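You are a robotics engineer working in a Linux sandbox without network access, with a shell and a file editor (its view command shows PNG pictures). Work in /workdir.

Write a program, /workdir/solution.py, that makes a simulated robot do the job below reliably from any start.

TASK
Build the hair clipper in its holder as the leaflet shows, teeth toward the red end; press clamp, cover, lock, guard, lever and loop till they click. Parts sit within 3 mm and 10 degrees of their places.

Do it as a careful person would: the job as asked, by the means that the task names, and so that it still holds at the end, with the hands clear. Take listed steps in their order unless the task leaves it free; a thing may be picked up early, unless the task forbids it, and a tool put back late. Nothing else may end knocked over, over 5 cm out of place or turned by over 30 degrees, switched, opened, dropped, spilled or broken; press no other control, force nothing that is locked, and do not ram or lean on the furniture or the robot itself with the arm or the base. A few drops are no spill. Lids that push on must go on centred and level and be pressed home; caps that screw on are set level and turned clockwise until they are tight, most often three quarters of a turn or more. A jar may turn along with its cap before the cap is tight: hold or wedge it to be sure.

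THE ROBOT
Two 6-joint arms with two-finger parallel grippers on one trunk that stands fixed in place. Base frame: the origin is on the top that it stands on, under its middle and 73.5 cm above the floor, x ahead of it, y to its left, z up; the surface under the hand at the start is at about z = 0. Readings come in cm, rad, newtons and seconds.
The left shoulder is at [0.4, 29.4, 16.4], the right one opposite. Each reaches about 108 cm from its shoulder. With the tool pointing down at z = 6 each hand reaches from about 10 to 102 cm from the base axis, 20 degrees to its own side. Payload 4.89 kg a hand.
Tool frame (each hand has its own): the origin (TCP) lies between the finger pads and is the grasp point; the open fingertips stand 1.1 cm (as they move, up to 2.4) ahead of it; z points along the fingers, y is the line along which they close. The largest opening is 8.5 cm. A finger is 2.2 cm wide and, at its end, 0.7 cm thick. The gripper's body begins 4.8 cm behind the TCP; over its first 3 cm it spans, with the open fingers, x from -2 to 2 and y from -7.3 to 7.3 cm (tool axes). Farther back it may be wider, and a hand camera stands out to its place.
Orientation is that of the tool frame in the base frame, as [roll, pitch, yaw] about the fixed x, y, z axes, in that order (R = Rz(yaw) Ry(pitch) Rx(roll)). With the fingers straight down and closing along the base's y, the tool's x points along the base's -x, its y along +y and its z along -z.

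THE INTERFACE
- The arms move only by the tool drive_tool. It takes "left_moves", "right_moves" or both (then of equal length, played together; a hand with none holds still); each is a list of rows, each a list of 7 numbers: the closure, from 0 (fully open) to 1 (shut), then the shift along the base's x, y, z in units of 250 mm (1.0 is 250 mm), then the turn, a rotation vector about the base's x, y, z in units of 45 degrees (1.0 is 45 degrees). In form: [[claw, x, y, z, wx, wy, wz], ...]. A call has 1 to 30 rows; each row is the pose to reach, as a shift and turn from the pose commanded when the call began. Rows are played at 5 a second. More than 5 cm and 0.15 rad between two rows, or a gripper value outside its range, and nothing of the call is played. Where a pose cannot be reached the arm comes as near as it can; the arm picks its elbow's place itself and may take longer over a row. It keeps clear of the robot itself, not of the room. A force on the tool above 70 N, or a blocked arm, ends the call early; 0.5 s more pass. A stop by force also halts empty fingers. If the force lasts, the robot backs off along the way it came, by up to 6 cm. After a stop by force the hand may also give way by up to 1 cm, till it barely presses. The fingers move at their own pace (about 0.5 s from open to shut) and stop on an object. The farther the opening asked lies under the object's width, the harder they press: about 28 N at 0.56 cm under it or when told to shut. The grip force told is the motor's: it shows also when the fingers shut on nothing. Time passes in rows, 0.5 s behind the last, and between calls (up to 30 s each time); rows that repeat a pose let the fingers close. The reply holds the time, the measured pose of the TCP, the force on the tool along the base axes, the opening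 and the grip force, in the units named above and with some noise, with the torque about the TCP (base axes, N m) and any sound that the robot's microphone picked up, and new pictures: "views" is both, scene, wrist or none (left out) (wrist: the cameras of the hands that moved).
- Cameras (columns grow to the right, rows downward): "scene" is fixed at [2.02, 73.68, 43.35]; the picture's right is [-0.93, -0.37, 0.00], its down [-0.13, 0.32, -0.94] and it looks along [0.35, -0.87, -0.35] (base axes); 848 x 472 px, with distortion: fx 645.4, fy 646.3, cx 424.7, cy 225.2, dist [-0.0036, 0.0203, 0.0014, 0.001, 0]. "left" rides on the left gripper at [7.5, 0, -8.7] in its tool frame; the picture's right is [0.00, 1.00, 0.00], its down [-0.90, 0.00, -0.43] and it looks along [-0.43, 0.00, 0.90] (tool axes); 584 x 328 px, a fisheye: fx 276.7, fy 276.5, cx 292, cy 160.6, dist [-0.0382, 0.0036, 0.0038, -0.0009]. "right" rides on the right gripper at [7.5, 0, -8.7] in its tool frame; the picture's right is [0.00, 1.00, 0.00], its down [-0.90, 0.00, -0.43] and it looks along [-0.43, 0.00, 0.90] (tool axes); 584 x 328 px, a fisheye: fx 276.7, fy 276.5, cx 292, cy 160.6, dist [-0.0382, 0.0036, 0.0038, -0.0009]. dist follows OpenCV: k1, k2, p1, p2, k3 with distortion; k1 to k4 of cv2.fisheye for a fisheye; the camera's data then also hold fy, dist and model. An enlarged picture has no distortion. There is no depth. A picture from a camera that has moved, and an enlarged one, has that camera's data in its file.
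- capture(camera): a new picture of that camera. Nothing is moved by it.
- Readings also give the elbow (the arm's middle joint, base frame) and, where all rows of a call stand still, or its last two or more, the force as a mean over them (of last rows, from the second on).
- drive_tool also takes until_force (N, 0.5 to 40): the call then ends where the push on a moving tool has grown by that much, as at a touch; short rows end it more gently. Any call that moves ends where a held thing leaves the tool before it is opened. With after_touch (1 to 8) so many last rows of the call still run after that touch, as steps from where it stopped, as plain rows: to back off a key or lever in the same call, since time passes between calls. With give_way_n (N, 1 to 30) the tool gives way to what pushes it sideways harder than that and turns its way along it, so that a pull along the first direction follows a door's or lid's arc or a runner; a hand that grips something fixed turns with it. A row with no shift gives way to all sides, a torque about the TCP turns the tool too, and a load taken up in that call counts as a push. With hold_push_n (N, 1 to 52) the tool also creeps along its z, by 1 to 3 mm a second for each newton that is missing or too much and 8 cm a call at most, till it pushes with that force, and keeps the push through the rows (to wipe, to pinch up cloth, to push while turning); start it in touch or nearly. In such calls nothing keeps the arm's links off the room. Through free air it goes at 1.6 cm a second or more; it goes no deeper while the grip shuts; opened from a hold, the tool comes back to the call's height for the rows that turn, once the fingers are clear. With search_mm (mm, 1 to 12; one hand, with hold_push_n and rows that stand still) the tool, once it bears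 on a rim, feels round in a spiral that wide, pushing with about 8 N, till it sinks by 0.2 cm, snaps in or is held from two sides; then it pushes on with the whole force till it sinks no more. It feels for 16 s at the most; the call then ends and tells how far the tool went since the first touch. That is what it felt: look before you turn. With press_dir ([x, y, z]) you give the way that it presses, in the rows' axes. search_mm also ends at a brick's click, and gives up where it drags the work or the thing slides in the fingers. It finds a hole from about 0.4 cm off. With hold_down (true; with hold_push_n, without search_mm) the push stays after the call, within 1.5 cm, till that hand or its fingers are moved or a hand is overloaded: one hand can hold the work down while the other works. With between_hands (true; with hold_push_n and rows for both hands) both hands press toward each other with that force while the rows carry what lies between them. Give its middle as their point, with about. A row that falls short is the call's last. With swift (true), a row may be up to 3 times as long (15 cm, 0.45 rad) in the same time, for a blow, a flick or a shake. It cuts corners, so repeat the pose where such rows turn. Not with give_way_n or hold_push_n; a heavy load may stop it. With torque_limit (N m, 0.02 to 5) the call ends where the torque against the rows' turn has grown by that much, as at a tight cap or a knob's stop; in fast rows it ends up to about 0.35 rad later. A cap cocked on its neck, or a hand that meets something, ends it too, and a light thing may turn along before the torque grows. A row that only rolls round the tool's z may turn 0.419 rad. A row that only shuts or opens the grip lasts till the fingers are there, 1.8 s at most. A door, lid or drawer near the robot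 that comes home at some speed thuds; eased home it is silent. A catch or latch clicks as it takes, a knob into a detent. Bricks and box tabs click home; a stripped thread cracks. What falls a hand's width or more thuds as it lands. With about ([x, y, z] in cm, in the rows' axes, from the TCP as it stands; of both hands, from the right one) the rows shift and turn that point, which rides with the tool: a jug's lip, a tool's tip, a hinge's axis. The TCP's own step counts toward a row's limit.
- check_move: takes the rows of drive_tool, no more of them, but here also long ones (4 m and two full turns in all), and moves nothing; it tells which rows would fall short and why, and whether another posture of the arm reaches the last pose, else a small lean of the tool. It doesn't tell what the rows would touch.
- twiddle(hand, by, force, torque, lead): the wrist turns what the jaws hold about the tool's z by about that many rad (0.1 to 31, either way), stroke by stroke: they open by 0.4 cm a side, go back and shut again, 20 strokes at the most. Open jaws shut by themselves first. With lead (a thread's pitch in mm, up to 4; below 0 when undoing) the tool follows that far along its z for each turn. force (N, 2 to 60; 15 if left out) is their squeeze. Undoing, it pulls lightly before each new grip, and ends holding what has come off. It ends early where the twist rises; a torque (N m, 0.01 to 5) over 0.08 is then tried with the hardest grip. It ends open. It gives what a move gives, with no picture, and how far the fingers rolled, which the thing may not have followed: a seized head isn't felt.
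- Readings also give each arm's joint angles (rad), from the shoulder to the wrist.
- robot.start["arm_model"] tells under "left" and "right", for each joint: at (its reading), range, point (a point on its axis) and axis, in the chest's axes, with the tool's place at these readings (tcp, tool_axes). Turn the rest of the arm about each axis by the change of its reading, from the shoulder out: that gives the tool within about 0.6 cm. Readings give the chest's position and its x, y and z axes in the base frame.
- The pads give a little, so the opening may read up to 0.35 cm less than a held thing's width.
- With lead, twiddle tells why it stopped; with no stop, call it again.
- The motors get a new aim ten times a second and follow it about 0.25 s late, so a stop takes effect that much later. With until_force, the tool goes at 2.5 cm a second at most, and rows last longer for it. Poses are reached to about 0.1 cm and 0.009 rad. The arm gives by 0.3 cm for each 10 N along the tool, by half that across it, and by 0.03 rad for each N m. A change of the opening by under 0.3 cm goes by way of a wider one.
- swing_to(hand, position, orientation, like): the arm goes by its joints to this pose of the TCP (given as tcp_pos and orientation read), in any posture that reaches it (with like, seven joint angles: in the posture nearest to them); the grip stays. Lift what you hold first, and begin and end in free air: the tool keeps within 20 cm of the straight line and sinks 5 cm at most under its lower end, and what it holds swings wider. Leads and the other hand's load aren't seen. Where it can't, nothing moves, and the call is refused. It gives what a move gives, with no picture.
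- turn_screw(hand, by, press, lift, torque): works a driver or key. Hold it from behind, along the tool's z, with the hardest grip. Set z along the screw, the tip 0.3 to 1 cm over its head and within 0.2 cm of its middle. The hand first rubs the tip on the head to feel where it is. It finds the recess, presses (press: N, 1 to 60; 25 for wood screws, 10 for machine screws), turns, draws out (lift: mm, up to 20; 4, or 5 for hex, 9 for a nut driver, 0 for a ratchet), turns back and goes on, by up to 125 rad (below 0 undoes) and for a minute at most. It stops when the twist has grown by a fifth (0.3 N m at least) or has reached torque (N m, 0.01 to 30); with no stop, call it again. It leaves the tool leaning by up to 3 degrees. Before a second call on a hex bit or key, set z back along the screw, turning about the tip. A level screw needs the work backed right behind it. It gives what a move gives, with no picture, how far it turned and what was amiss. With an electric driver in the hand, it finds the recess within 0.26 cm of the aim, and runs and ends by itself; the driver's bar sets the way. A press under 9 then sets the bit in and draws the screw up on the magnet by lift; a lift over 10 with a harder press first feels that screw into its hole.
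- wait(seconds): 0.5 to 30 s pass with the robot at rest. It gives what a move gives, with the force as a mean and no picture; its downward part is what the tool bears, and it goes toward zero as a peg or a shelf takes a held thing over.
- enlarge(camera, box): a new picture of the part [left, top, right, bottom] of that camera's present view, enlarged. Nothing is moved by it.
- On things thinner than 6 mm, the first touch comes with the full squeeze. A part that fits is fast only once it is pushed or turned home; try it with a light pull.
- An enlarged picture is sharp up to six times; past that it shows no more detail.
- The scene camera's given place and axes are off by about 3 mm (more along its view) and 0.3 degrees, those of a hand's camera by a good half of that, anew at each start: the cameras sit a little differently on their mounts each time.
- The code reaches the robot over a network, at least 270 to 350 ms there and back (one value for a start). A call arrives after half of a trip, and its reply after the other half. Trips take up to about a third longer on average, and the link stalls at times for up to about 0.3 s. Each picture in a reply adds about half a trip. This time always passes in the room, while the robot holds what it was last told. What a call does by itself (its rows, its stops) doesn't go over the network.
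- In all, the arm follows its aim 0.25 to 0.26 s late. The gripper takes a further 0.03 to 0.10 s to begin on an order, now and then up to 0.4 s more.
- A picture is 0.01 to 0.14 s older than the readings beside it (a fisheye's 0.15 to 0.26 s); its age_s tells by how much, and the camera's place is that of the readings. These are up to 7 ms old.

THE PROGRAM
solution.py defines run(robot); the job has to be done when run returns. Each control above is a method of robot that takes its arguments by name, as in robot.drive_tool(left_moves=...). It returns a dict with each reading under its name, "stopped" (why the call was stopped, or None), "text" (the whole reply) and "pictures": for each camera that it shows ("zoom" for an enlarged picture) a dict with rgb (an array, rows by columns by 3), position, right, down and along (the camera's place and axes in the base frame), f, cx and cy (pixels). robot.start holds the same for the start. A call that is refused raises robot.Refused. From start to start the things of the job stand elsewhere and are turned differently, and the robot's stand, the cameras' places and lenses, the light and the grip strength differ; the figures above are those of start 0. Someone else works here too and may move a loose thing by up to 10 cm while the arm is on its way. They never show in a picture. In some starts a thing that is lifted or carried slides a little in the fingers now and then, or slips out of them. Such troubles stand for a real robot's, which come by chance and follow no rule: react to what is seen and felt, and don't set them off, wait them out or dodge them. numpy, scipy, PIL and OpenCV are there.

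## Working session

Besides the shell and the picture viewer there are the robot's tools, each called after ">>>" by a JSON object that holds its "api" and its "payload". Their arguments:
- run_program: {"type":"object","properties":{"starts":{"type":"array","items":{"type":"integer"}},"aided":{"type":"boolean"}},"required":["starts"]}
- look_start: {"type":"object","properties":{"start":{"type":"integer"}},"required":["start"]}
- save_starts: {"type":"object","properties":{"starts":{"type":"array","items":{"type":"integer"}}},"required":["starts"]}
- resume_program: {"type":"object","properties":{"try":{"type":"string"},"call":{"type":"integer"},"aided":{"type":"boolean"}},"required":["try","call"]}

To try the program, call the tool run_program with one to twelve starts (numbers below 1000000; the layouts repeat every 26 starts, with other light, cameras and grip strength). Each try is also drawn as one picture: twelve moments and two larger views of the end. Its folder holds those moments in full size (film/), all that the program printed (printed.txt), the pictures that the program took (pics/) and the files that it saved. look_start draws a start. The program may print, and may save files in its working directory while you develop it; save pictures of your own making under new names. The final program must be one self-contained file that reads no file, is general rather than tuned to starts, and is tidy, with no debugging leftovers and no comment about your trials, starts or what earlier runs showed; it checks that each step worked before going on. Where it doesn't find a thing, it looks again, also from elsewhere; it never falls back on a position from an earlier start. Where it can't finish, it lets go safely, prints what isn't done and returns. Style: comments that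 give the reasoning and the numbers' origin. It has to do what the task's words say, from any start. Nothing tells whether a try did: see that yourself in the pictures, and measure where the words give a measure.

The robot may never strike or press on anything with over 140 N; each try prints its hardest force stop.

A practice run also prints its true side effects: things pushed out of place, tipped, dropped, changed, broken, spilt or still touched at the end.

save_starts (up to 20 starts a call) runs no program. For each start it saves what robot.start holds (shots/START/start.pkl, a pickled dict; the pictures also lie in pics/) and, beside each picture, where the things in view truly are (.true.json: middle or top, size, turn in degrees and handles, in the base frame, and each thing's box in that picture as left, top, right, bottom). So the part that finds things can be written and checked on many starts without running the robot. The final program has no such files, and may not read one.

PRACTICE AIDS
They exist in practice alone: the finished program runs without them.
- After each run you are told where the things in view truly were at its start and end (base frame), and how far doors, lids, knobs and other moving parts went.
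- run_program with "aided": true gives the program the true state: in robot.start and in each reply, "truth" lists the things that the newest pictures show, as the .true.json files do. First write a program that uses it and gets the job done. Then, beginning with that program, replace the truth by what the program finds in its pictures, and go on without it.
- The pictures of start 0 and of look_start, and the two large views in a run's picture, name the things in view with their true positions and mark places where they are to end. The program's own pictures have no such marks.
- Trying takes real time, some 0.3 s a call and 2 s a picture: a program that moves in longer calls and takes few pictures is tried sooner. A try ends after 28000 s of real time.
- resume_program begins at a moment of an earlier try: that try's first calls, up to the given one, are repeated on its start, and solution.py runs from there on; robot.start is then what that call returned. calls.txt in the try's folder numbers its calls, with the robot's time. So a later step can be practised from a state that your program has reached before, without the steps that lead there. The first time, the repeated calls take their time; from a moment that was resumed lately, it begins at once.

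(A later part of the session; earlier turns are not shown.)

```bash
cd /workdir && cat mk && wc -l src/*.py && cat src/00_head.py src/10_geom.py src/20_models.py
```

```text
#!/bin/bash
# mk hooks aid exp1 : builds solution.py from the sources and these dev files
cd /workdir; cat src/*.py > solution.py; for f in "$@"; do if [ -f dev/$f.py ]; then cat dev/$f.py; else echo "$f"; fi >> solution.py; done; python3 -m py_compile solution.py; rm -rf __pycache__
   14 src/00_head.py
  196 src/10_geom.py
  179 src/20_models.py
   78 src/25_parts.py
  201 src/30_vision.py
  180 src/40_arm.py
   97 src/50_room.py
  164 src/55_find.py
   76 src/60_holds.py
  439 src/80_job.py
 1624 total
"""Builds the hair clipper in its holder, in the order of the leaflet.

Lengths are cm, angles degrees unless a name says otherwise. Each thing has a frame of its
own with z up from its foot and x toward the teeth of the finished clipper. The hand's frame
is the tool's turned upright: y along the closing line, z up, the camera on its -x side.
"""
from contextlib import suppress

import cv2
import numpy as np
from scipy.spatial import ConvexHull
from scipy.spatial.transform import Rotation


# ---------------------------------------------------------------- poses

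def pose(x=0.0, y=0.0, z=0.0, yaw=0.0):
    """4x4 pose of an upright thing; cm and degrees."""
    T = np.eye(4)
    c, s = np.cos(np.radians(yaw)), np.sin(np.radians(yaw))
    T[:2, :2] = [[c, -s], [s, c]]
    T[:3, 3] = x, y, z
    return T


def pitch(angle):
    """A turn about y."""
    return twist([0, 0, 0, 0, np.radians(angle), 0])


def twist(v):
    """4x4 pose from a shift (cm) and a rotation vector (rad)."""
    T = np.eye(4)
    T[:3, :3] = Rotation.from_rotvec(v[3:]).as_matrix()
    T[:3, 3] = v[:3]
    return T


def untwist(T):
    return np.r_[T[:3, 3], Rotation.from_matrix(T[:3, :3]).as_rotvec()]


def inv(T):
    return np.linalg.inv(T)


def apply(T, points):
    return np.asarray(points, float) @ T[:3, :3].T + T[:3, 3]


def yaw_of(T):
    return np.degrees(np.arctan2(T[1, 0] - T[0, 1], T[0, 0] + T[1, 1]))


def upright(T):
    return T[2, 2] > 0.99


def wrap(angle, period=360.0):
    return (angle + period / 2) % period - period / 2


def unit(v):
    return v / (np.linalg.norm(v, axis=-1, keepdims=True) + 1e-12)


# ---------------------------------------------------------------- shapes

CREASE, OUTLINE, MARK = 0, 1, 2


class Shape:
    """A thing as the cameras see it: edges to look for, and convex solids that hide them.

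    An edge lies between two faces and may be rounded. A CREASE shows whenever one of
    its faces does, an OUTLINE only where the surface turns away, a MARK lies in a face.
    """

    def __init__(self, spacing):
        self.spacing = spacing
        self.edges = []
        self.solids = []
        self.corners = []

    def edge(self, a, b, n1, n2, radius=0.0, kind=CREASE):
        self.edges.append(np.r_[a, b, n1, n2, radius, kind, self.spacing])

    def prism(self, outline, z0, z1, radius=0.0, smooth=False, creases=True, frame=None,
              edges="top side foot", solid=True):
        """The counter-clockwise outline drawn out from z0 to z1, its edges rounded by radius."""
        M = np.eye(3) if frame is None else np.array(frame, float).T
        P = np.array(outline, float)
        along = unit(np.roll(P, -1, 0) - P)
        out = np.c_[along[:, 1], -along[:, 0]]
        before = np.roll(out, 1, 0)
        core = P - radius * (out + before) / (1 + (out * before).sum(1))[:, None]
        up, kind = M[:, 2], CREASE if creases else OUTLINE
        for i in range(len(P)):
            a, b, n = core[i], core[(i + 1) % len(P)], M @ np.r_[out[i], 0]
            if "top" in edges:
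                self.edge(M @ np.r_[a, z1 - radius], M @ np.r_[b, z1 - radius], n, up, radius, kind)
            if "foot" in edges:
                self.edge(M @ np.r_[a, z0 + radius], M @ np.r_[b, z0 + radius], n, -up, radius, kind)
            if "side" in edges:
                self.edge(M @ np.r_[a, z0 + radius], M @ np.r_[a, z1 - radius], n, M @ np.r_[before[i], 0],
                          radius, OUTLINE if smooth else kind)
        if solid:
            normals = np.vstack([np.c_[out, np.zeros(len(P))], [0, 0, 1], [0, 0, -1]])
            self.solids.append((normals @ M.T, np.r_[(out * P).sum(1), z1, -z0] - 0.45 * radius - 0.01))
            self.corners.append(np.vstack([np.c_[P, np.full(len(P), z)] for z in (z0, z1)]) @ M.T)

    def box(self, x0, x1, y0, y1, z0, z1, radius=0.0, **options):
        (x0, x1), (y0, y1) = sorted((x0, x1)), sorted((y0, y1))
        self.prism([(x0, y0), (x1, y0), (x1, y1), (x0, y1)], z0, z1, radius, **options)

    def rod(self, x, y, r, z0, z1, radius=0.0, **options):
        self.prism(circle(x, y, r), z0, z1, radius, smooth=True, **options)

    def loft(self, rings):
        """A smooth skin over counter-clockwise rings, from the bottom up; only its outline shows."""
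        R = np.array(rings, float)
        faces = unit(np.cross(np.roll(R, -1, 1)[:-1] - R[1:], np.roll(R, -1, 1)[1:] - R[:-1]))
        faces = np.concatenate([np.tile([0, 0, -1.0], (1, R.shape[1], 1)), faces,
                                np.tile([0, 0, 1.0], (1, R.shape[1], 1))])
        for k, i in np.ndindex(R.shape[:2]):
            self.edge(R[k, i], R[k, (i + 1) % R.shape[1]], faces[k, i], faces[k + 1, i], kind=OUTLINE)
            if k:
                self.edge(R[k - 1, i], R[k, i], faces[k, i - 1], faces[k, i], kind=OUTLINE)
        self.corners.append(R.reshape(-1, 3))

    def mark(self, points, normal=(0, 0, 1), closed=True):
        P = np.array(points, float)
        for i in range(len(P) - (not closed)):
            self.edge(P[i], P[(i + 1) % len(P)], normal, normal, 0.0, MARK)

    def hole(self, x, y, r, z, normal=(0, 0, 1)):
        self.mark(np.c_[circle(x, y, r), np.full(20, z)], normal)

    def finish(self):
        """Spreads points along the edges."""
        E = np.array(self.edges)
        count = np.maximum(1, np.round(np.linalg.norm(E[:, 3:6] - E[:, :3], axis=1) / E[:, 14])).astype(int)
        E, share = np.repeat(E, count, axis=0), np.concatenate([(np.arange(n) + 0.5) / n for n in count])
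        self.points = E[:, :3] + (E[:, 3:6] - E[:, :3]) * share[:, None]
        self.tangents = unit(E[:, 3:6] - E[:, :3])
        self.n1, self.n2, self.radius, self.kind = E[:, 6:9], E[:, 9:12], E[:, 12], E[:, 13]
        self.hull = np.vstack(self.corners)
        self.middle = (self.hull.min(0) + self.hull.max(0)) / 2
        self.reach = np.linalg.norm(self.hull - self.middle, axis=1).max()
        cells = (np.array(list(np.ndindex(11, 11, 5))) - [5, 5, 2]) / [11, 11, 5]
        grid = self.middle + np.ptp(self.hull, axis=0) * cells
        self.inner = grid[np.any([(grid @ normals.T < offsets).all(1) for normals, offsets in self.solids], axis=0)]
        return self

    def pivot(self, T):
        """A level frame at the middle of the shape at T."""
        return pose(*apply(T, self.middle), yaw_of(T))

    def stance(self, T):
        """T shifted to stand on the table with its middle over the origin."""
        return pose(*-apply(T, self.middle)[:2], -apply(T, self.hull)[:, 2].min()) @ T

    def tumbled(self):
        """Its stances on a side, on an end and upside down: on faces of its hull that have its weight over them."""
        centre, faces = self.inner.mean(0), ConvexHull(self.hull).equations
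        heights = -faces @ np.r_[centre, 1]
        feet = centre + heights[:, None] * faces[:, :3]
        stable = (np.c_[feet, np.ones(len(feet))] @ faces.T < 1e-3).all(1)
        for down in [(0, 0, 1), (0, 1, 0), (0, -1, 0), (1, 0, 0), (-1, 0, 0)]:
            k = np.argmax(stable * (faces[:, :3] @ down))
            # Nothing comes to rest with its weight three times as high as it need be.
            if faces[k, :3] @ down > 0.8 and (down[2] or heights[k] < 3 * heights.min()):
                axis = unit(np.cross(faces[k, :3], [1e-6, 0, -1]))
                yield self.stance(twist(np.r_[0, 0, 0, axis * np.arccos(np.clip(-faces[k, 2], -1, 1))]))

    def hides(self, points, eye):
        """Which points (own frame) have one of the solids between them and the eye."""
        ray = eye - points
        start = points + 0.03 * unit(ray)
        hidden = np.zeros(len(points), bool)
        for normals, offsets in self.solids:
            room, speed = offsets - start @ normals.T, ray @ normals.T
            t = room / np.where(np.abs(speed) < 1e-9, 1e-9, speed)
            enter = np.where(speed <= -1e-9, t, 0).max(1)
            leave = np.where(speed > -1e-9, t, 1).min(1)
            hidden |= np.maximum(enter, 0) < leave
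        return hidden

    def facing(self, eye):
        """The points as an eye (own frame) sees them on the rounded edges, and which of them face it."""
        view = unit(eye - self.points)
        front1, front2 = (self.n1 * view).sum(1) > 0.02, (self.n2 * view).sum(1) > 0.02
        between = unit(self.n1 + self.n2)
        grazing = unit(np.cross(self.tangents, view))
        grazing *= np.sign((grazing * between).sum(1))[:, None]
        outline = front1 != front2
        points = self.points + self.radius[:, None] * np.where(outline[:, None], grazing, between)
        return points, outline | (front1 & front2 & (self.kind != OUTLINE))


def circle(x, y, r, n=20):
    a = np.arange(n) * 2 * np.pi / n
    r = r / np.cos(np.pi / n)
    return np.c_[x + r * np.cos(a), y + r * np.sin(a)]


ALONG_X = [(0, 0, 1), (0, -1, 0), (1, 0, 0)]    # outline in (z, -y), drawn out along x
ALONG_Y = [(1, 0, 0), (0, 0, 1), (0, -1, 0)]    # outline in (x, z), drawn out along -y


# ---------------------------------------------------------------- the things
# All sizes were measured on the things themselves, in enlarged pictures from several sides.

# Half of the line where shell and cover meet, outside and inside, and half of the head; (x, y).
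RIM = np.array([(-7.06, 0), (-7.01, .91), (-6.77, 1.42), (-6.23, 1.77), (-5.51, 2.0), (-4.5, 2.11), (-3, 2.24),
                (-1.5, 2.27), (0, 2.27), (1, 2.26), (2, 2.18), (3.5, 2.1), (4.5, 2.15), (5.2, 2.2), (5.71, 2.13),
                (5.89, 1.85), (5.87, 0)])
RIM_INSIDE = np.array([(-6.74, 0), (-6.72, .81), (-6.53, 1.22), (-6.08, 1.5), (-5.46, 1.7), (-4.5, 1.8), (-3, 1.93),
                       (-1.5, 1.97), (0, 1.97), (1, 1.96), (2, 1.88), (3.5, 1.79), (4.5, 1.85), (5.2, 1.88),
                       (5.51, 1.76), (5.64, 1.3), (5.66, 0)])
HEAD = np.array([(5.85, 1.62), (5.96, 2.03), (6.38, 2.23), (7, 2.25), (7.71, 2.21), (8.26, 2.09), (8.59, 1.69),
                 (8.64, 1.0)])
# The shell's ribs as (x0, x1, y0, y1, top); one with y0 > 0 has a twin on the other side.
RIBS = [(-6.34, -6.1, -.7, .7, 1.0), (-3.74, -2.15, 1.35, 1.59, 1.0), (-1.2, -.95, -.8, .8, 1.2),
        (-.29, 0, -.5, .5, .71), (.36, 1.05, .65, .84, .71), (1.3, 1.59, -.5, .5, .71), (2.04, 2.29, -.79, .79, .91),
        (2.95, 4.54, 1.24, 1.65, 1.0), (5.2, 5.44, .7, 1.3, .91), (-5.04, -4.65, 1.56, 1.72, 2.0),
        (5.15, 5.54, 1.66, 1.82, 2.0)]


def mirrored(half):
    return np.vstack([half * [1, -1], half[::-1]])


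def holder_shape():
    s = Shape(0.3)
    s.box(-11.48, 11.48, -4.48, 4.48, 0, 1.175, 0.09)
    s.box(-9.18, 8.36, -2.97, 2.97, 1.1, 2.975, 0.09, edges="top side")
    s.box(7.48, 8.28, -1.57, 1.57, 2.9, 3.86, 0.04, edges="top side")
    s.box(-9.08, -8.38, -1.15, 1.15, 2.9, 3.64, 0.04, edges="top side")
    for side in (1, -1):
        for x in (5.6, -2.8):
            s.box(x - 0.67, x + 0.67, side * 2.36, side * 2.95, 2.9, 3.87, 0.04, edges="top side")
        for x in (10.4, -10.4):
            s.rod(x, side * 3.3, 0.4, 1.15, 1.35, 0.02, edges="top")
    return s.finish()


def shell_shape():
    s = Shape(0.15)
    for side in (1, -1):
        outer, inner = RIM * [1, side], RIM_INSIDE * [1, side]
        for line in (outer, inner):
            s.mark(np.c_[line, np.full(len(line), 1.61)], closed=False)
        corners = [0, 1, 3, 5, 8, 11, 13, 15, 16]
        for i, j in zip(corners, corners[1:]):
            s.prism(np.array([outer[i], inner[i], inner[j], outer[j]])[::side], 0.1, 1.57, edges="")
        s.rod(-0.15, side * 1.15, 0.275, 0.4, 1.47, 0.02, edges="top side")
        s.rod(-0.15, side * 1.15, 0.148, 1.47, 2.04, 0.1, creases=False, edges="top side")
        s.rod(7.05, side * 1.1, 0.195, 1.6, 3.49, 0.18, creases=False, edges="top side")
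    s.prism(mirrored(HEAD), 0.1, 1.61, 0.05, smooth=True, edges="top")
    s.box(-6.5, 6, -1.8, 1.8, 0, 0.3, edges="")
    for x0, x1, y0, y1, top in RIBS:
        for side in (1, -1)[:1 + (y0 > 0)]:
            s.box(x0, x1, side * y0, side * y1, 0.35, top, 0.04, edges="top")
    for x0, x1, y0, y1 in ((-8.63, -6.9, -0.67, 0.67), (3.78, 5.12, -3.68, -2.0)):     # the tabs for loop and lever
        s.box(x0, x1, y0, y1, 0.82, 1.21, 0.1, creases=False)
        s.mark([(x0 + 0.1, y0 + 0.1, 1.21), (x1 - 0.1, y0 + 0.1, 1.21), (x1 - 0.1, y1 - 0.1, 1.21),
                (x0 + 0.1, y1 - 0.1, 1.21)])
    s.spacing = 0.06    # their pins are what matters
    for x, y in ((-8.0, 0), (4.45, -3.05)):
        s.rod(x, y, 0.195, 1.21, 1.94, 0.18, creases=False, edges="top side")
    return s.finish()


def cover_shape():
    s = Shape(0.15)
    rim = mirrored(RIM[1:-1])
    levels = [(0, 1, 0, 0), (.97, .98, .02, .02), (1.36, .955, .19, .22), (1.69, .87, .53, .46), (1.96, .4, 1.0, .75)]
    s.loft([np.c_[np.interp(rim[:, 0], [-7.2, -4.5, 4.5, 6.1], [tail - 7.2, 0.3 * tail - 4.5, 4.5, 6.1 - front]),
                  rim[:, 1] * width, np.full(len(rim), z)] for z, width, tail, front in levels])
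    # Its outline is dark on dark, so the label and the straight strokes of the maker's name count too.
    marks = [[(-3.75, -.9), (2.25, -.9), (2.25, .9), (-3.75, .9)],
             [(-3.27, .69), (-2.99, -.11), (-2.8, -.11), (-2.52, .69), (-2.69, .69), (-2.9, .04), (-3.09, .69)]]
    marks += [[(x, -.11), (x + .17, -.11), (x + .17, .69), (x, .69)] for x in (-2.45, -1.68, -.98, -.15, .7, 1.0, 1.54)]
    marks += [[(x, y), (x + .45, y), (x + .45, y + .14), (x, y + .14)]
              for x, y in ((-2.28, -.11), (-2.28, .23), (-2.28, .55), (-1.51, -.11))]
    for outline in marks:
        s.mark(np.c_[outline, np.full(len(outline), 1.99)])
    s.prism(mirrored(np.array([(-6.85, .85), (-6.1, 1.6), (-4.5, 1.95), (5.7, 1.95)])), 0.05, 1.3, edges="")
    s.box(-6.1, 5.3, -1.5, 1.5, 1.3, 1.75, edges="")
    return s.finish()


def slider_shape():
    s = Shape(0.07)
    s.box(-0.6, 0.6, -0.6, 0.6, 0, 1.0, 0.1)
    s.rod(0, 0, 0.3, 0.95, 1.82, 0.15, edges="top side")
    return s.finish()


def board_shape():
    s = Shape(0.1)
    s.box(-1.3, 1.3, -1.6, 1.6, 0, 0.16, 0.01, edges="top")
    s.hole(0, 0, 0.38, 0.16)
    for side in (1, -1):
        s.hole(-0.8, side * 1.15, 0.206, 0.16)
    s.box(0.51, 1.24, -1.08, 0.29, 0.16, 1.06, 0.02)
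    s.rod(0.885, 0.9, 0.3, 0.16, 0.97, 0.03, edges="top side")
    for x, y in ((-0.95, 0), (-0.95, 0.4), (-0.95, -0.4), (-0.05, 1.02), (-0.05, -1.02)):
        s.box(x - 0.15, x + 0.15, y - 0.08, y + 0.08, 0.16, 0.22, edges="top", solid=False)
    return s.finish()


def motor_shape():
    s = Shape(0.1)
    section = mirrored(np.array([(0, .79), (.44, 1.12), (.9, 1.19), (1.36, 1.12), (1.8, .79)]))
    s.prism(section, -0.91, 1.39, 0.02, smooth=True, frame=ALONG_X)
    s.prism(section, -1.39, -0.91, 0.02, smooth=True, frame=ALONG_X, edges="side foot")
    s.rod(0.88, 0, 0.4, 1.49, 1.79, 0.02, frame=ALONG_X)
    return s.finish()


def battery_shape():
    s = Shape(0.12)
    s.box(-2.39, 2.39, -1.3, 1.3, 0, 1.9, 0.45, creases=False)
    s.box(1.8, 2.4, -0.74, 0.74, 0.5, 1.92, 0.05)
    return s.finish()


def clamp_shape():
    s = Shape(0.1)
    s.box(-0.6, 0.6, -1.575, 1.575, 1.28, 1.62, 0.09)
    for side in (1, -1):
        s.box(-0.6, 0.6, side * 1.26, side * 1.575, 0, 1.35, 0.09, edges="side foot")
    return s.finish()


def pinned_shape(x0, x1, half_width, height, teeth=0.0):
    """The block and the two plates: a slab with a hole for each of the head's pins."""
    s = Shape(0.1)
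    s.box(x0, x1, -half_width, half_width, 0, height, 0.02, edges="top" if teeth else "top side foot")
    for side in (1, -1):
        s.hole(0, side * 1.1, 0.255, height)
    if teeth:
        s.box(x1, x1 + teeth, 0.05 - half_width, half_width - 0.05, 0, height - 0.08, edges="")
    return s.finish()


def lock_shape():
    s = Shape(0.1)
    s.box(-0.7, 0.7, -1.7, 1.7, 0, 0.98, 0.1)
    for side in (1, -1):    # the seam between its two halves
        s.mark([(side * 0.69, -1.6, 0.5), (side * 0.69, 1.6, 0.5)], (side, 0, 0), closed=False)
        s.mark([(-0.6, side * 1.69, 0.5), (0.6, side * 1.69, 0.5)], (0, side, 0), closed=False)
    return s.finish()


def guard_shape():
    s = Shape(0.1)
    s.box(-1.79, -0.49, -2.64, 2.64, 0.8, 1.1, 0.06, edges="top side")
    for side in (1, -1):
        s.box(-1.79, 0.2, side * 2.32, side * 2.64, 0, 1.0, 0.06, edges="side foot")
    s.spacing = 0.45    # else the many long edges of the fins outvote the few that run across
    ridge = [(1.72, 0.61), (0.92, 1.68), (-0.48, 1.71), (-1.65, 1.2)]
    for y in 0.51 * np.arange(-5, 6):
        s.prism(ridge + [(-1.65, 0.9), (1.1, 0.1)], y - 0.08, y + 0.08, frame=ALONG_Y, edges="")
        for (x0, z0), (x1, z1) in zip(ridge, ridge[1:]):
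            s.mark([(x0, y - 0.08, z0), (x1, y - 0.08, z1), (x1, y + 0.08, z1), (x0, y + 0.08, z0)],
                   unit(np.array([z1 - z0, 0, x0 - x1])))
    return s.finish()


def lever_shape():
    s = Shape(0.1)
    s.rod(0, 0, 0.596, 0, 0.86, 0.09)
    s.hole(0, 0, 0.235, 0.86)
    s.box(-3.3, -0.4, -0.39, 0.195, 0, 0.84, 0.1)
    s.box(-3.4, -2.71, -0.77, 0.2, 0, 1.05, 0.15)
    return s.finish()


def loop_shape():
    s = Shape(0.1)
    for x, outside, inside in ((0, 0.585, 0.234), (-1.435, 0.99, 0.64)):
        s.rod(x, 0, outside, 0, 0.89, 0.08)
        s.hole(x, 0, inside, 0.89)
    return s.finish()
```

```bash
cd /workdir && cat src/25_parts.py src/30_vision.py
```

```text
SHELL_IN_HOLDER = pose(-1.23, 0, 3.0)
REST_HEIGHT = 1.4       # the thin parts lie on a ribbed rest


class Part:
    """A part and how it is handled.

    seat: its place in the shell. grip: where the fingertips end on it, and
    what they span there. cross: the same for a second grip, to move it out of a tight spot.
    entry: how far over its seat it first meets anything. drop: how far over its seat it is let go, where the
    fingertips would meet the rim first. fold: in how many turns it looks the same. on_tab: its pin stands on a
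    tab beside the shell, where a few newtons tip the clipper.
    """

    def __init__(self, name, shape, seat, grip, cross, entry, drop=0.0, fold=1, clicks=False, on_rest=False,
                 on_tab=False):
        self.name, self.shape, self.seat, self.grip, self.cross = name, shape, seat, grip, cross
        self.entry, self.drop, self.fold, self.clicks, self.on_rest = entry, drop, fold, clicks, on_rest
        self.on_tab = on_tab
        self.low, self.high = shape.hull.min(0), shape.hull.max(0)
        self.box = self.low + (self.high - self.low) * np.array(list(np.ndindex(5, 2, 2))) / [4, 1, 1]
        self.fallen = False     # once it has, it may lie any way up

    def stances(self):
        standing = self.shape.stance(pose())
        stances = [standing, pose(z=REST_HEIGHT) @ standing] if self.on_rest else [standing]
        return stances + list(self.shape.tumbled()) if self.fallen else stances


def leaflet_steps():
    """The parts in the leaflet's order."""
    return [
        # Between the holder's side stops and clear of the lever's tab.
        Part("shell", shell_shape(), pose(), (pose(1.2, 0, 0.55), 4.5), (pose(-2, 0, 0.3), 4.5), 0.9),
        # The fingers stand ahead of the board's posts and over the ribs.
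        Part("slider", slider_shape(), pose(0.65, 0, 0.38), (pose(0.75, 0, 0.62), 1.2), (pose(0, 0, 0.2), 1.2), 0.35,
             fold=4),
        # Held by its two tall components: it is too thin to be pinched off a table.
        Part("board", board_shape(), pose(0.65, 0, 1.47), (pose(0.7, 0.06, 0.3), 2.28), (pose(0.875, -0.4, 0.3, 90), 0.73),
             0.75, on_rest=True),
        Part("motor", motor_shape(), pose(3.75, 0, 0.38), (pose(0, 0, 1.0), 2.38), (pose(0.2, 0, 0.3, 90), 3.18), 0.7,
             drop=0.23),
        Part("battery", battery_shape(), pose(-3.65, 0, 0.38), (pose(0.3, 0, 1.05), 2.6), (pose(0, 0, 0.3, 90), 4.8),
             0.9, drop=0.2),
        Part("clamp", clamp_shape(), pose(3.75, 0, 1.0), (pose(0, 0, 0.85), 3.15), (pose(0, 0, 0.5, 90), 1.2), 1.2,
             fold=2, clicks=True),
        Part("cover", cover_shape(), pose(0, 0, 1.6), (pose(-0.5, 0, 0.3), 4.55), (pose(-2, 0, 0.2), 4.55), 1.0,
             clicks=True),
        Part("block", pinned_shape(-0.9, 1.6, 1.7, 0.9), pose(7.05, 0, 1.6), (pose(0.35, 0, 0.2), 3.4),
             (pose(0.35, 0, 0.15, 90), 2.5), 1.9),
        Part("gold plate", pinned_shape(-0.8, 2.3, 2.0, 0.24, 0.5), pose(7.05, 0, 2.5), (pose(0.6, 0, -0.2), 4.0),
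             (pose(1.0, 0, -0.12, 90), 3.6), 1.0, on_rest=True),
        Part("steel plate", pinned_shape(-1.0, 2.7, 2.3, 0.3, 0.5), pose(7.05, 0, 2.75), (pose(0.7, 0, -0.2), 4.6),
             (pose(1.1, 0, -0.12, 90), 4.2), 0.75, on_rest=True),
        Part("lock", lock_shape(), pose(7.05, 0, 3.05), (pose(0.25, 0, 0.25), 3.4), (pose(0, 0, 0.15, 90), 1.4), 0.45,
             fold=2, clicks=True),
        Part("guard", guard_shape(), pose(9.74, 0, 2.43), (pose(-0.6, 0, 0.15), 5.28), (pose(0, 0, 0.2, 90), 3.5), 0.65,
             clicks=True),
        # Held by its ends and at the fingers' very edge, so that they pass the ribs on the cover's side.
        Part("lever", lever_shape(), pose(4.45, -3.05, 1.21), (pose(-1.4, -0.75, 0.2, 90), 4.0),
             (pose(-1.6, -0.1, 0.15), 0.6), 0.75, clicks=True, on_tab=True),
        # Held by the large ring: beside the small one the fingers would meet the shell.
        Part("loop", loop_shape(), pose(-8.0, 0, 1.21), (pose(-1.435, 0, 0.15), 1.98), (pose(-0.92, 0, 0.15, 90), 3.0),
             0.75, clicks=True, on_tab=True),
    ]


def hand_shape(width):
    """The fingers and their links, as far as they hide things from the hand's camera."""
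    s, tip = Shape(1.0), -tip_depth(width)
    for side in (1, -1):
        s.box(-1.2, 1.2, side * (width / 2 - 0.02), side * (width / 2 + 0.85), tip - 0.05, tip + 4)
        s.box(-0.9, 0.9, side * width / 2, side * (width / 2 + 1.5), tip + 1.2, tip + 4, edges="")
        s.box(-2.0, 2.0, side * (width / 2 - 0.1), side * (width / 2 + 3.6), tip + 3.6, 8, edges="")
    s.box(-2.0, 2.0, -7, 7, 4.6, 8, edges="")
    return s.finish()


# ---------------------------------------------------------------- seeing

class View:
    """A picture, the pose of its camera (x right, y down, z along), and the (shape, pose) pairs that hide things."""

    def __init__(self, picture, camera, hiders=()):
        self.rgb = np.ascontiguousarray(picture["rgb"])
        self.camera, self.hiders = camera, list(hiders)
        self.size = np.array(self.rgb.shape[1::-1])
        self.focal = np.array([picture["f"], picture.get("fy", picture["f"])], float)
        self.centre = np.array([picture["cx"], picture["cy"]], float)
        self.fisheye = np.array(picture["dist"][:4], float) if picture.get("model") == "fisheye" else None
        self.smooth = cv2.GaussianBlur(self.rgb.astype(np.float32), (0, 0), 0.9)

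    def project(self, points):
        P = (np.asarray(points, float) - self.camera[:3, 3]) @ self.camera[:3, :3]
        if self.fisheye is None:
            return self.centre + self.focal * P[..., :2] / np.maximum(P[..., 2:], 1e-3)
        radius = np.linalg.norm(P[..., :2], axis=-1, keepdims=True) + 1e-12
        angle = np.arctan2(radius, P[..., 2:])
        return self.centre + self.focal * P[..., :2] / radius * self.bent(angle)

    def bent(self, angle):
        return angle * np.polyval(np.r_[self.fisheye[::-1], 1], angle ** 2)

    def meet(self, pixels, z):
        """Where the rays of these pixels meet the level z."""
        q = (np.asarray(pixels, float) - self.centre) / self.focal
        if self.fisheye is not None:
            radius = np.linalg.norm(q, axis=-1, keepdims=True) + 1e-12
            angles = np.linspace(0, 1.45, 200)
            q = q / radius * np.tan(np.interp(radius, self.bent(angles), angles))
        ray = np.concatenate([q, np.ones_like(q[..., :1])], -1) @ self.camera[:3, :3].T
        return self.camera[:3, 3] + ray * (z - self.camera[2, 3]) / ray[..., 2:]

    def scale(self, point):
        """Pixels per cm at this point."""
        return np.linalg.norm(self.project(point + 0.01 * self.camera[:3, 1]) - self.project(point)) * 100

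    def inside(self, pixels, margin=3):
        return ((pixels >= margin) & (pixels < self.size - margin - 1)).all(-1)

    def sample(self, pixels):
        Q = np.asarray(pixels, np.float32)
        return cv2.remap(self.smooth, Q[..., 0], Q[..., 1], cv2.INTER_LINEAR, borderMode=cv2.BORDER_REPLICATE)

    def edges_of(self, shape, T, hiders=()):
        """The shape's edge points in sight (own frame), their pixels, and the edges' normals in the picture."""
        eye = apply(inv(T), self.camera[:3, 3])
        points, facing = shape.facing(eye)
        seen = np.flatnonzero(facing)
        seen = seen[~shape.hides(points[seen], eye)]
        for other, place in self.hiders + list(hiders):
            back = inv(place)
            seen = seen[~other.hides(apply(back @ T, points[seen]), apply(back, self.camera[:3, 3]))]
        pixels = self.project(apply(T, points[seen]))
        along = self.project(apply(T, points[seen] + 0.01 * shape.tangents[seen])) - pixels
        return points[seen], pixels, unit(np.c_[-along[:, 1], along[:, 0]])

    def nearest_edges(self, pixels, normals, reach):
        """For each pixel: how far along its normal the likeliest edge lies, and how clear that is (0 to 1)."""
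        steps = np.arange(-np.ceil(reach) - 1, np.ceil(reach) + 1.01, 0.5)
        line = pixels[:, None] + normals[:, None] * steps[:, None]
        along = np.c_[normals[:, 1], -normals[:, 0]][:, None]
        before, middle, after = (self.sample(line + d * along) for d in (-1.5, 0, 1.5))
        profile = (before + middle + after) / 3
        across = np.linalg.norm(profile[:, 2:] - profile[:, :-2], axis=2)
        # A true edge changes across the line and not along it.
        clear = np.maximum(0, across - 0.5 * np.linalg.norm(after - before, axis=2)[:, 1:-1])[:, 1:-1]
        peak = (across[:, 1:-1] >= across[:, :-2]) & (across[:, 1:-1] > across[:, 2:])
        merit = peak * clear ** 0.7 * np.exp(-(steps[2:-2] / reach) ** 2)
        rows, best = np.arange(len(pixels)), merit.argmax(1)
        a, b, c = (across[rows, best + k] for k in range(3))
        offset = steps[best + 2] + 0.25 * np.clip((a - c) / np.minimum(a - 2 * b + c, -1e-6), -1, 1)
        strength = (clear * peak)[rows, best] ** 2
        return offset, strength / (strength + FAINT ** 2)


FAINT = 4.0         # grey levels per pixel: an edge this faint counts half; the cameras' grain stays under it
EDGE_ERROR = 0.06   # cm: what one edge point is worth, given that its neighbours share the model's error


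def matches(view, shape, T, reach, hiders=()):
    """Edge points (own frame), where the picture has them, their normals and weights; reach in cm."""
    points, pixels, normals = view.edges_of(shape, T, hiders)
    keep = view.inside(pixels)
    points, pixels, normals = points[keep], pixels[keep], normals[keep]
    if not len(points):
        return points, pixels, normals, np.zeros(0)
    offset, weight = view.nearest_edges(pixels, normals, max(2.0, reach * view.scale(apply(T, points.mean(0)))))
    return points, pixels + normals * offset[:, None], normals, weight


def settle(misfit, weight, v, spread, tolerance):
    """Robust Gauss-Newton steps on misfit(v) (cm), with v held near zero by its spread."""
    free = np.flatnonzero(spread)
    for _ in range(4):
        r = misfit(v)
        J = np.array([(misfit(v + 1e-4 * np.eye(len(v))[k]) - r) / 1e-4 for k in free]).T
        w = weight / (1 + (r / tolerance) ** 2) / EDGE_ERROR ** 2
        v = v.copy()
        v[free] -= np.linalg.solve(J.T @ (J * w[:, None]) + np.diag(spread[free] ** -2.0),
                                   J.T @ (w * r) + v[free] / spread[free] ** 2)
    return v


def fit(view, shape, start, spread, hiders=(), about=None, reaches=(0.2, 0.12, 0.07, 0.05)):
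    """Lays the shape's edges on the picture's. spread: how far it may shift (cm) and turn (rad) in the frame
    about. Gives the pose and the share of the edges that were found there."""
    about = start if about is None else about
    spread, rest, v = np.array(spread, float), inv(about) @ start, np.zeros(6)
    for reach in reaches:
        T = about @ twist(v) @ rest
        points, pixels, normals, weight = matches(view, shape, T, reach, hiders)
        if len(points) < 8:
            return start, 0.0
        scale = view.scale(apply(T, points.mean(0)))

        def misfit(u):
            return ((view.project(apply(about @ twist(u) @ rest, points)) - pixels) * normals).sum(1) / scale
        v = settle(misfit, weight, v, spread, max(0.3 * reach, 0.6 / scale))
    return about @ twist(v) @ rest, float(np.mean(weight * np.exp(-(misfit(v) / max(0.035, 1 / scale)) ** 2)))


def scan(view, shape, poses, radius, grain, keep):
    """Tries each pose at every level shift up to radius, in steps of grain (cm); gives the best (merit, pose)."""
    middle = apply(poses[0], shape.middle)
    scale = view.scale(middle)
    shrink = min(1.0, 1 / (grain * scale))
    span, half = int(np.ceil(radius * scale * shrink)), int((radius + 1.3 * shape.reach) * scale * shrink) + 4
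    small = cv2.resize(view.rgb, None, fx=shrink, fy=shrink, interpolation=cv2.INTER_AREA)
    origin = np.round(view.project(middle) * shrink) - half
    small = cv2.warpAffine(small, np.c_[np.eye(2), -origin], (2 * half + 1,) * 2, borderMode=cv2.BORDER_REPLICATE)
    gy, gx = np.gradient(cv2.GaussianBlur(small.astype(np.float32), (0, 0), 0.6), axis=(0, 1))
    xx, xy, yy = (gx * gx).sum(2), (gx * gy).sum(2), (gy * gy).sum(2)
    # For twelve ways: how much more the colour changes that way than at right angles to it.
    maps = np.array([(xx - yy) * np.cos(a) + 2 * xy * np.sin(a) for a in np.arange(12) * np.pi / 6], np.float32)
    maps = np.maximum(maps / (xx + yy + (1.5 * FAINT) ** 2), -0.2)
    in_picture = view.inside((np.dstack(np.indices(xx.shape)[::-1]) + origin) / shrink, 0)
    windows = np.lib.stride_tricks.sliding_window_view(maps * in_picture, (2 * span + 1,) * 2, (1, 2))
    found = []
    for T in poses:
        _, pixels, normals = view.edges_of(shape, T)
        if len(pixels) < 8:
            continue
        every = 1 + len(pixels) // 250
        corner = np.round((pixels[::every] + 0.5) * shrink - 0.5 - origin).astype(int) - span
        corner = np.clip(corner, 0, 2 * (half - span))
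        way = np.round(np.arctan2(normals[::every, 1], normals[::every, 0]) * 12 / np.pi).astype(int) % 12
        merit = windows[way, corner[:, 1], corner[:, 0]].mean(0)
        # Shadows, highlights and evenly spaced teeth give side peaks, and the true one need not be the highest.
        peaks = np.argwhere(merit == cv2.dilate(merit, np.ones((5, 5))))
        middle = apply(T, shape.middle)
        for peak in peaks[np.argsort(-merit[tuple(peaks.T)])[:3]]:
            shift = view.meet(view.project(middle) + (peak[::-1] - span) / shrink, middle[2]) - middle
            found.append((float(merit[tuple(peak)]), pose(*shift) @ T))
    best = []
    for merit, T in sorted(found, key=lambda f: -f[0]):
        if len(best) < keep and all(apart(shape, T, other) > 3.5 * grain for _, other in best):
            best.append((merit, T))
    return best


def apart(shape, A, B):
    """How far the shape's farthest point moves between two poses."""
    return np.linalg.norm(apply(A, shape.hull) - apply(B, shape.hull), axis=1).max()


def turned(shape, T, turns):
    """The shape at T turned about the vertical through its middle, by each of the turns."""
    pivot = shape.pivot(T)
    return [pivot @ pose(yaw=turn) @ inv(pivot) @ T for turn in turns]


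def placings(view, shape, near, radius, turns, keep):
    """The shape's best fits in the stance of the pose near, within radius of it and turned by one of the turns."""
    pixel = 1 / view.scale(apply(near, shape.middle))
    grain, fits = max(0.06, shape.reach / 30, radius / 40, pixel), []
    for _, T in scan(view, shape, turned(shape, near, turns), radius, grain, keep):
        if grain > max(0.1, pixel):
            T = (scan(view, shape, turned(shape, T, np.arange(-3, 3.1, 0.75)), 2 * grain, 0.08, 1) or [(0, T)])[0][1]
        fits.append(fit(view, shape, T, [0.3, 0.3, 0, 0, 0, 0.1], about=shape.pivot(T)))
    return fits


def place_of(view, shape, near, radius, turns):
    return max(placings(view, shape, near, radius, turns, 5), key=lambda f: f[1], default=(near, 0.0))


def imprint(view, shape, T):
    """The shape's clear edges just as this enlarged picture has them. That holds from this viewpoint only, but it
    is free of the model's errors, which would else pass for a slide of the part in the fingers."""
    points, pixels, normals, weight = matches(view, shape, T, 0.06)
    clear, camera = weight > 0.7, inv(T) @ view.camera
    depth = apply(inv(camera), points[clear])[:, 2:]
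    copy = Shape(shape.spacing)
    copy.points = apply(camera, np.c_[(pixels[clear] - view.centre) / view.focal * depth, depth])
    copy.tangents = normals[clear, ::-1] * [1, -1] @ camera[:3, :2].T
    copy.n1 = copy.n2 = unit(camera[:3, 3] - copy.points)
    copy.radius, copy.kind = np.zeros(len(depth)), np.full(len(depth), MARK)
    return copy
```

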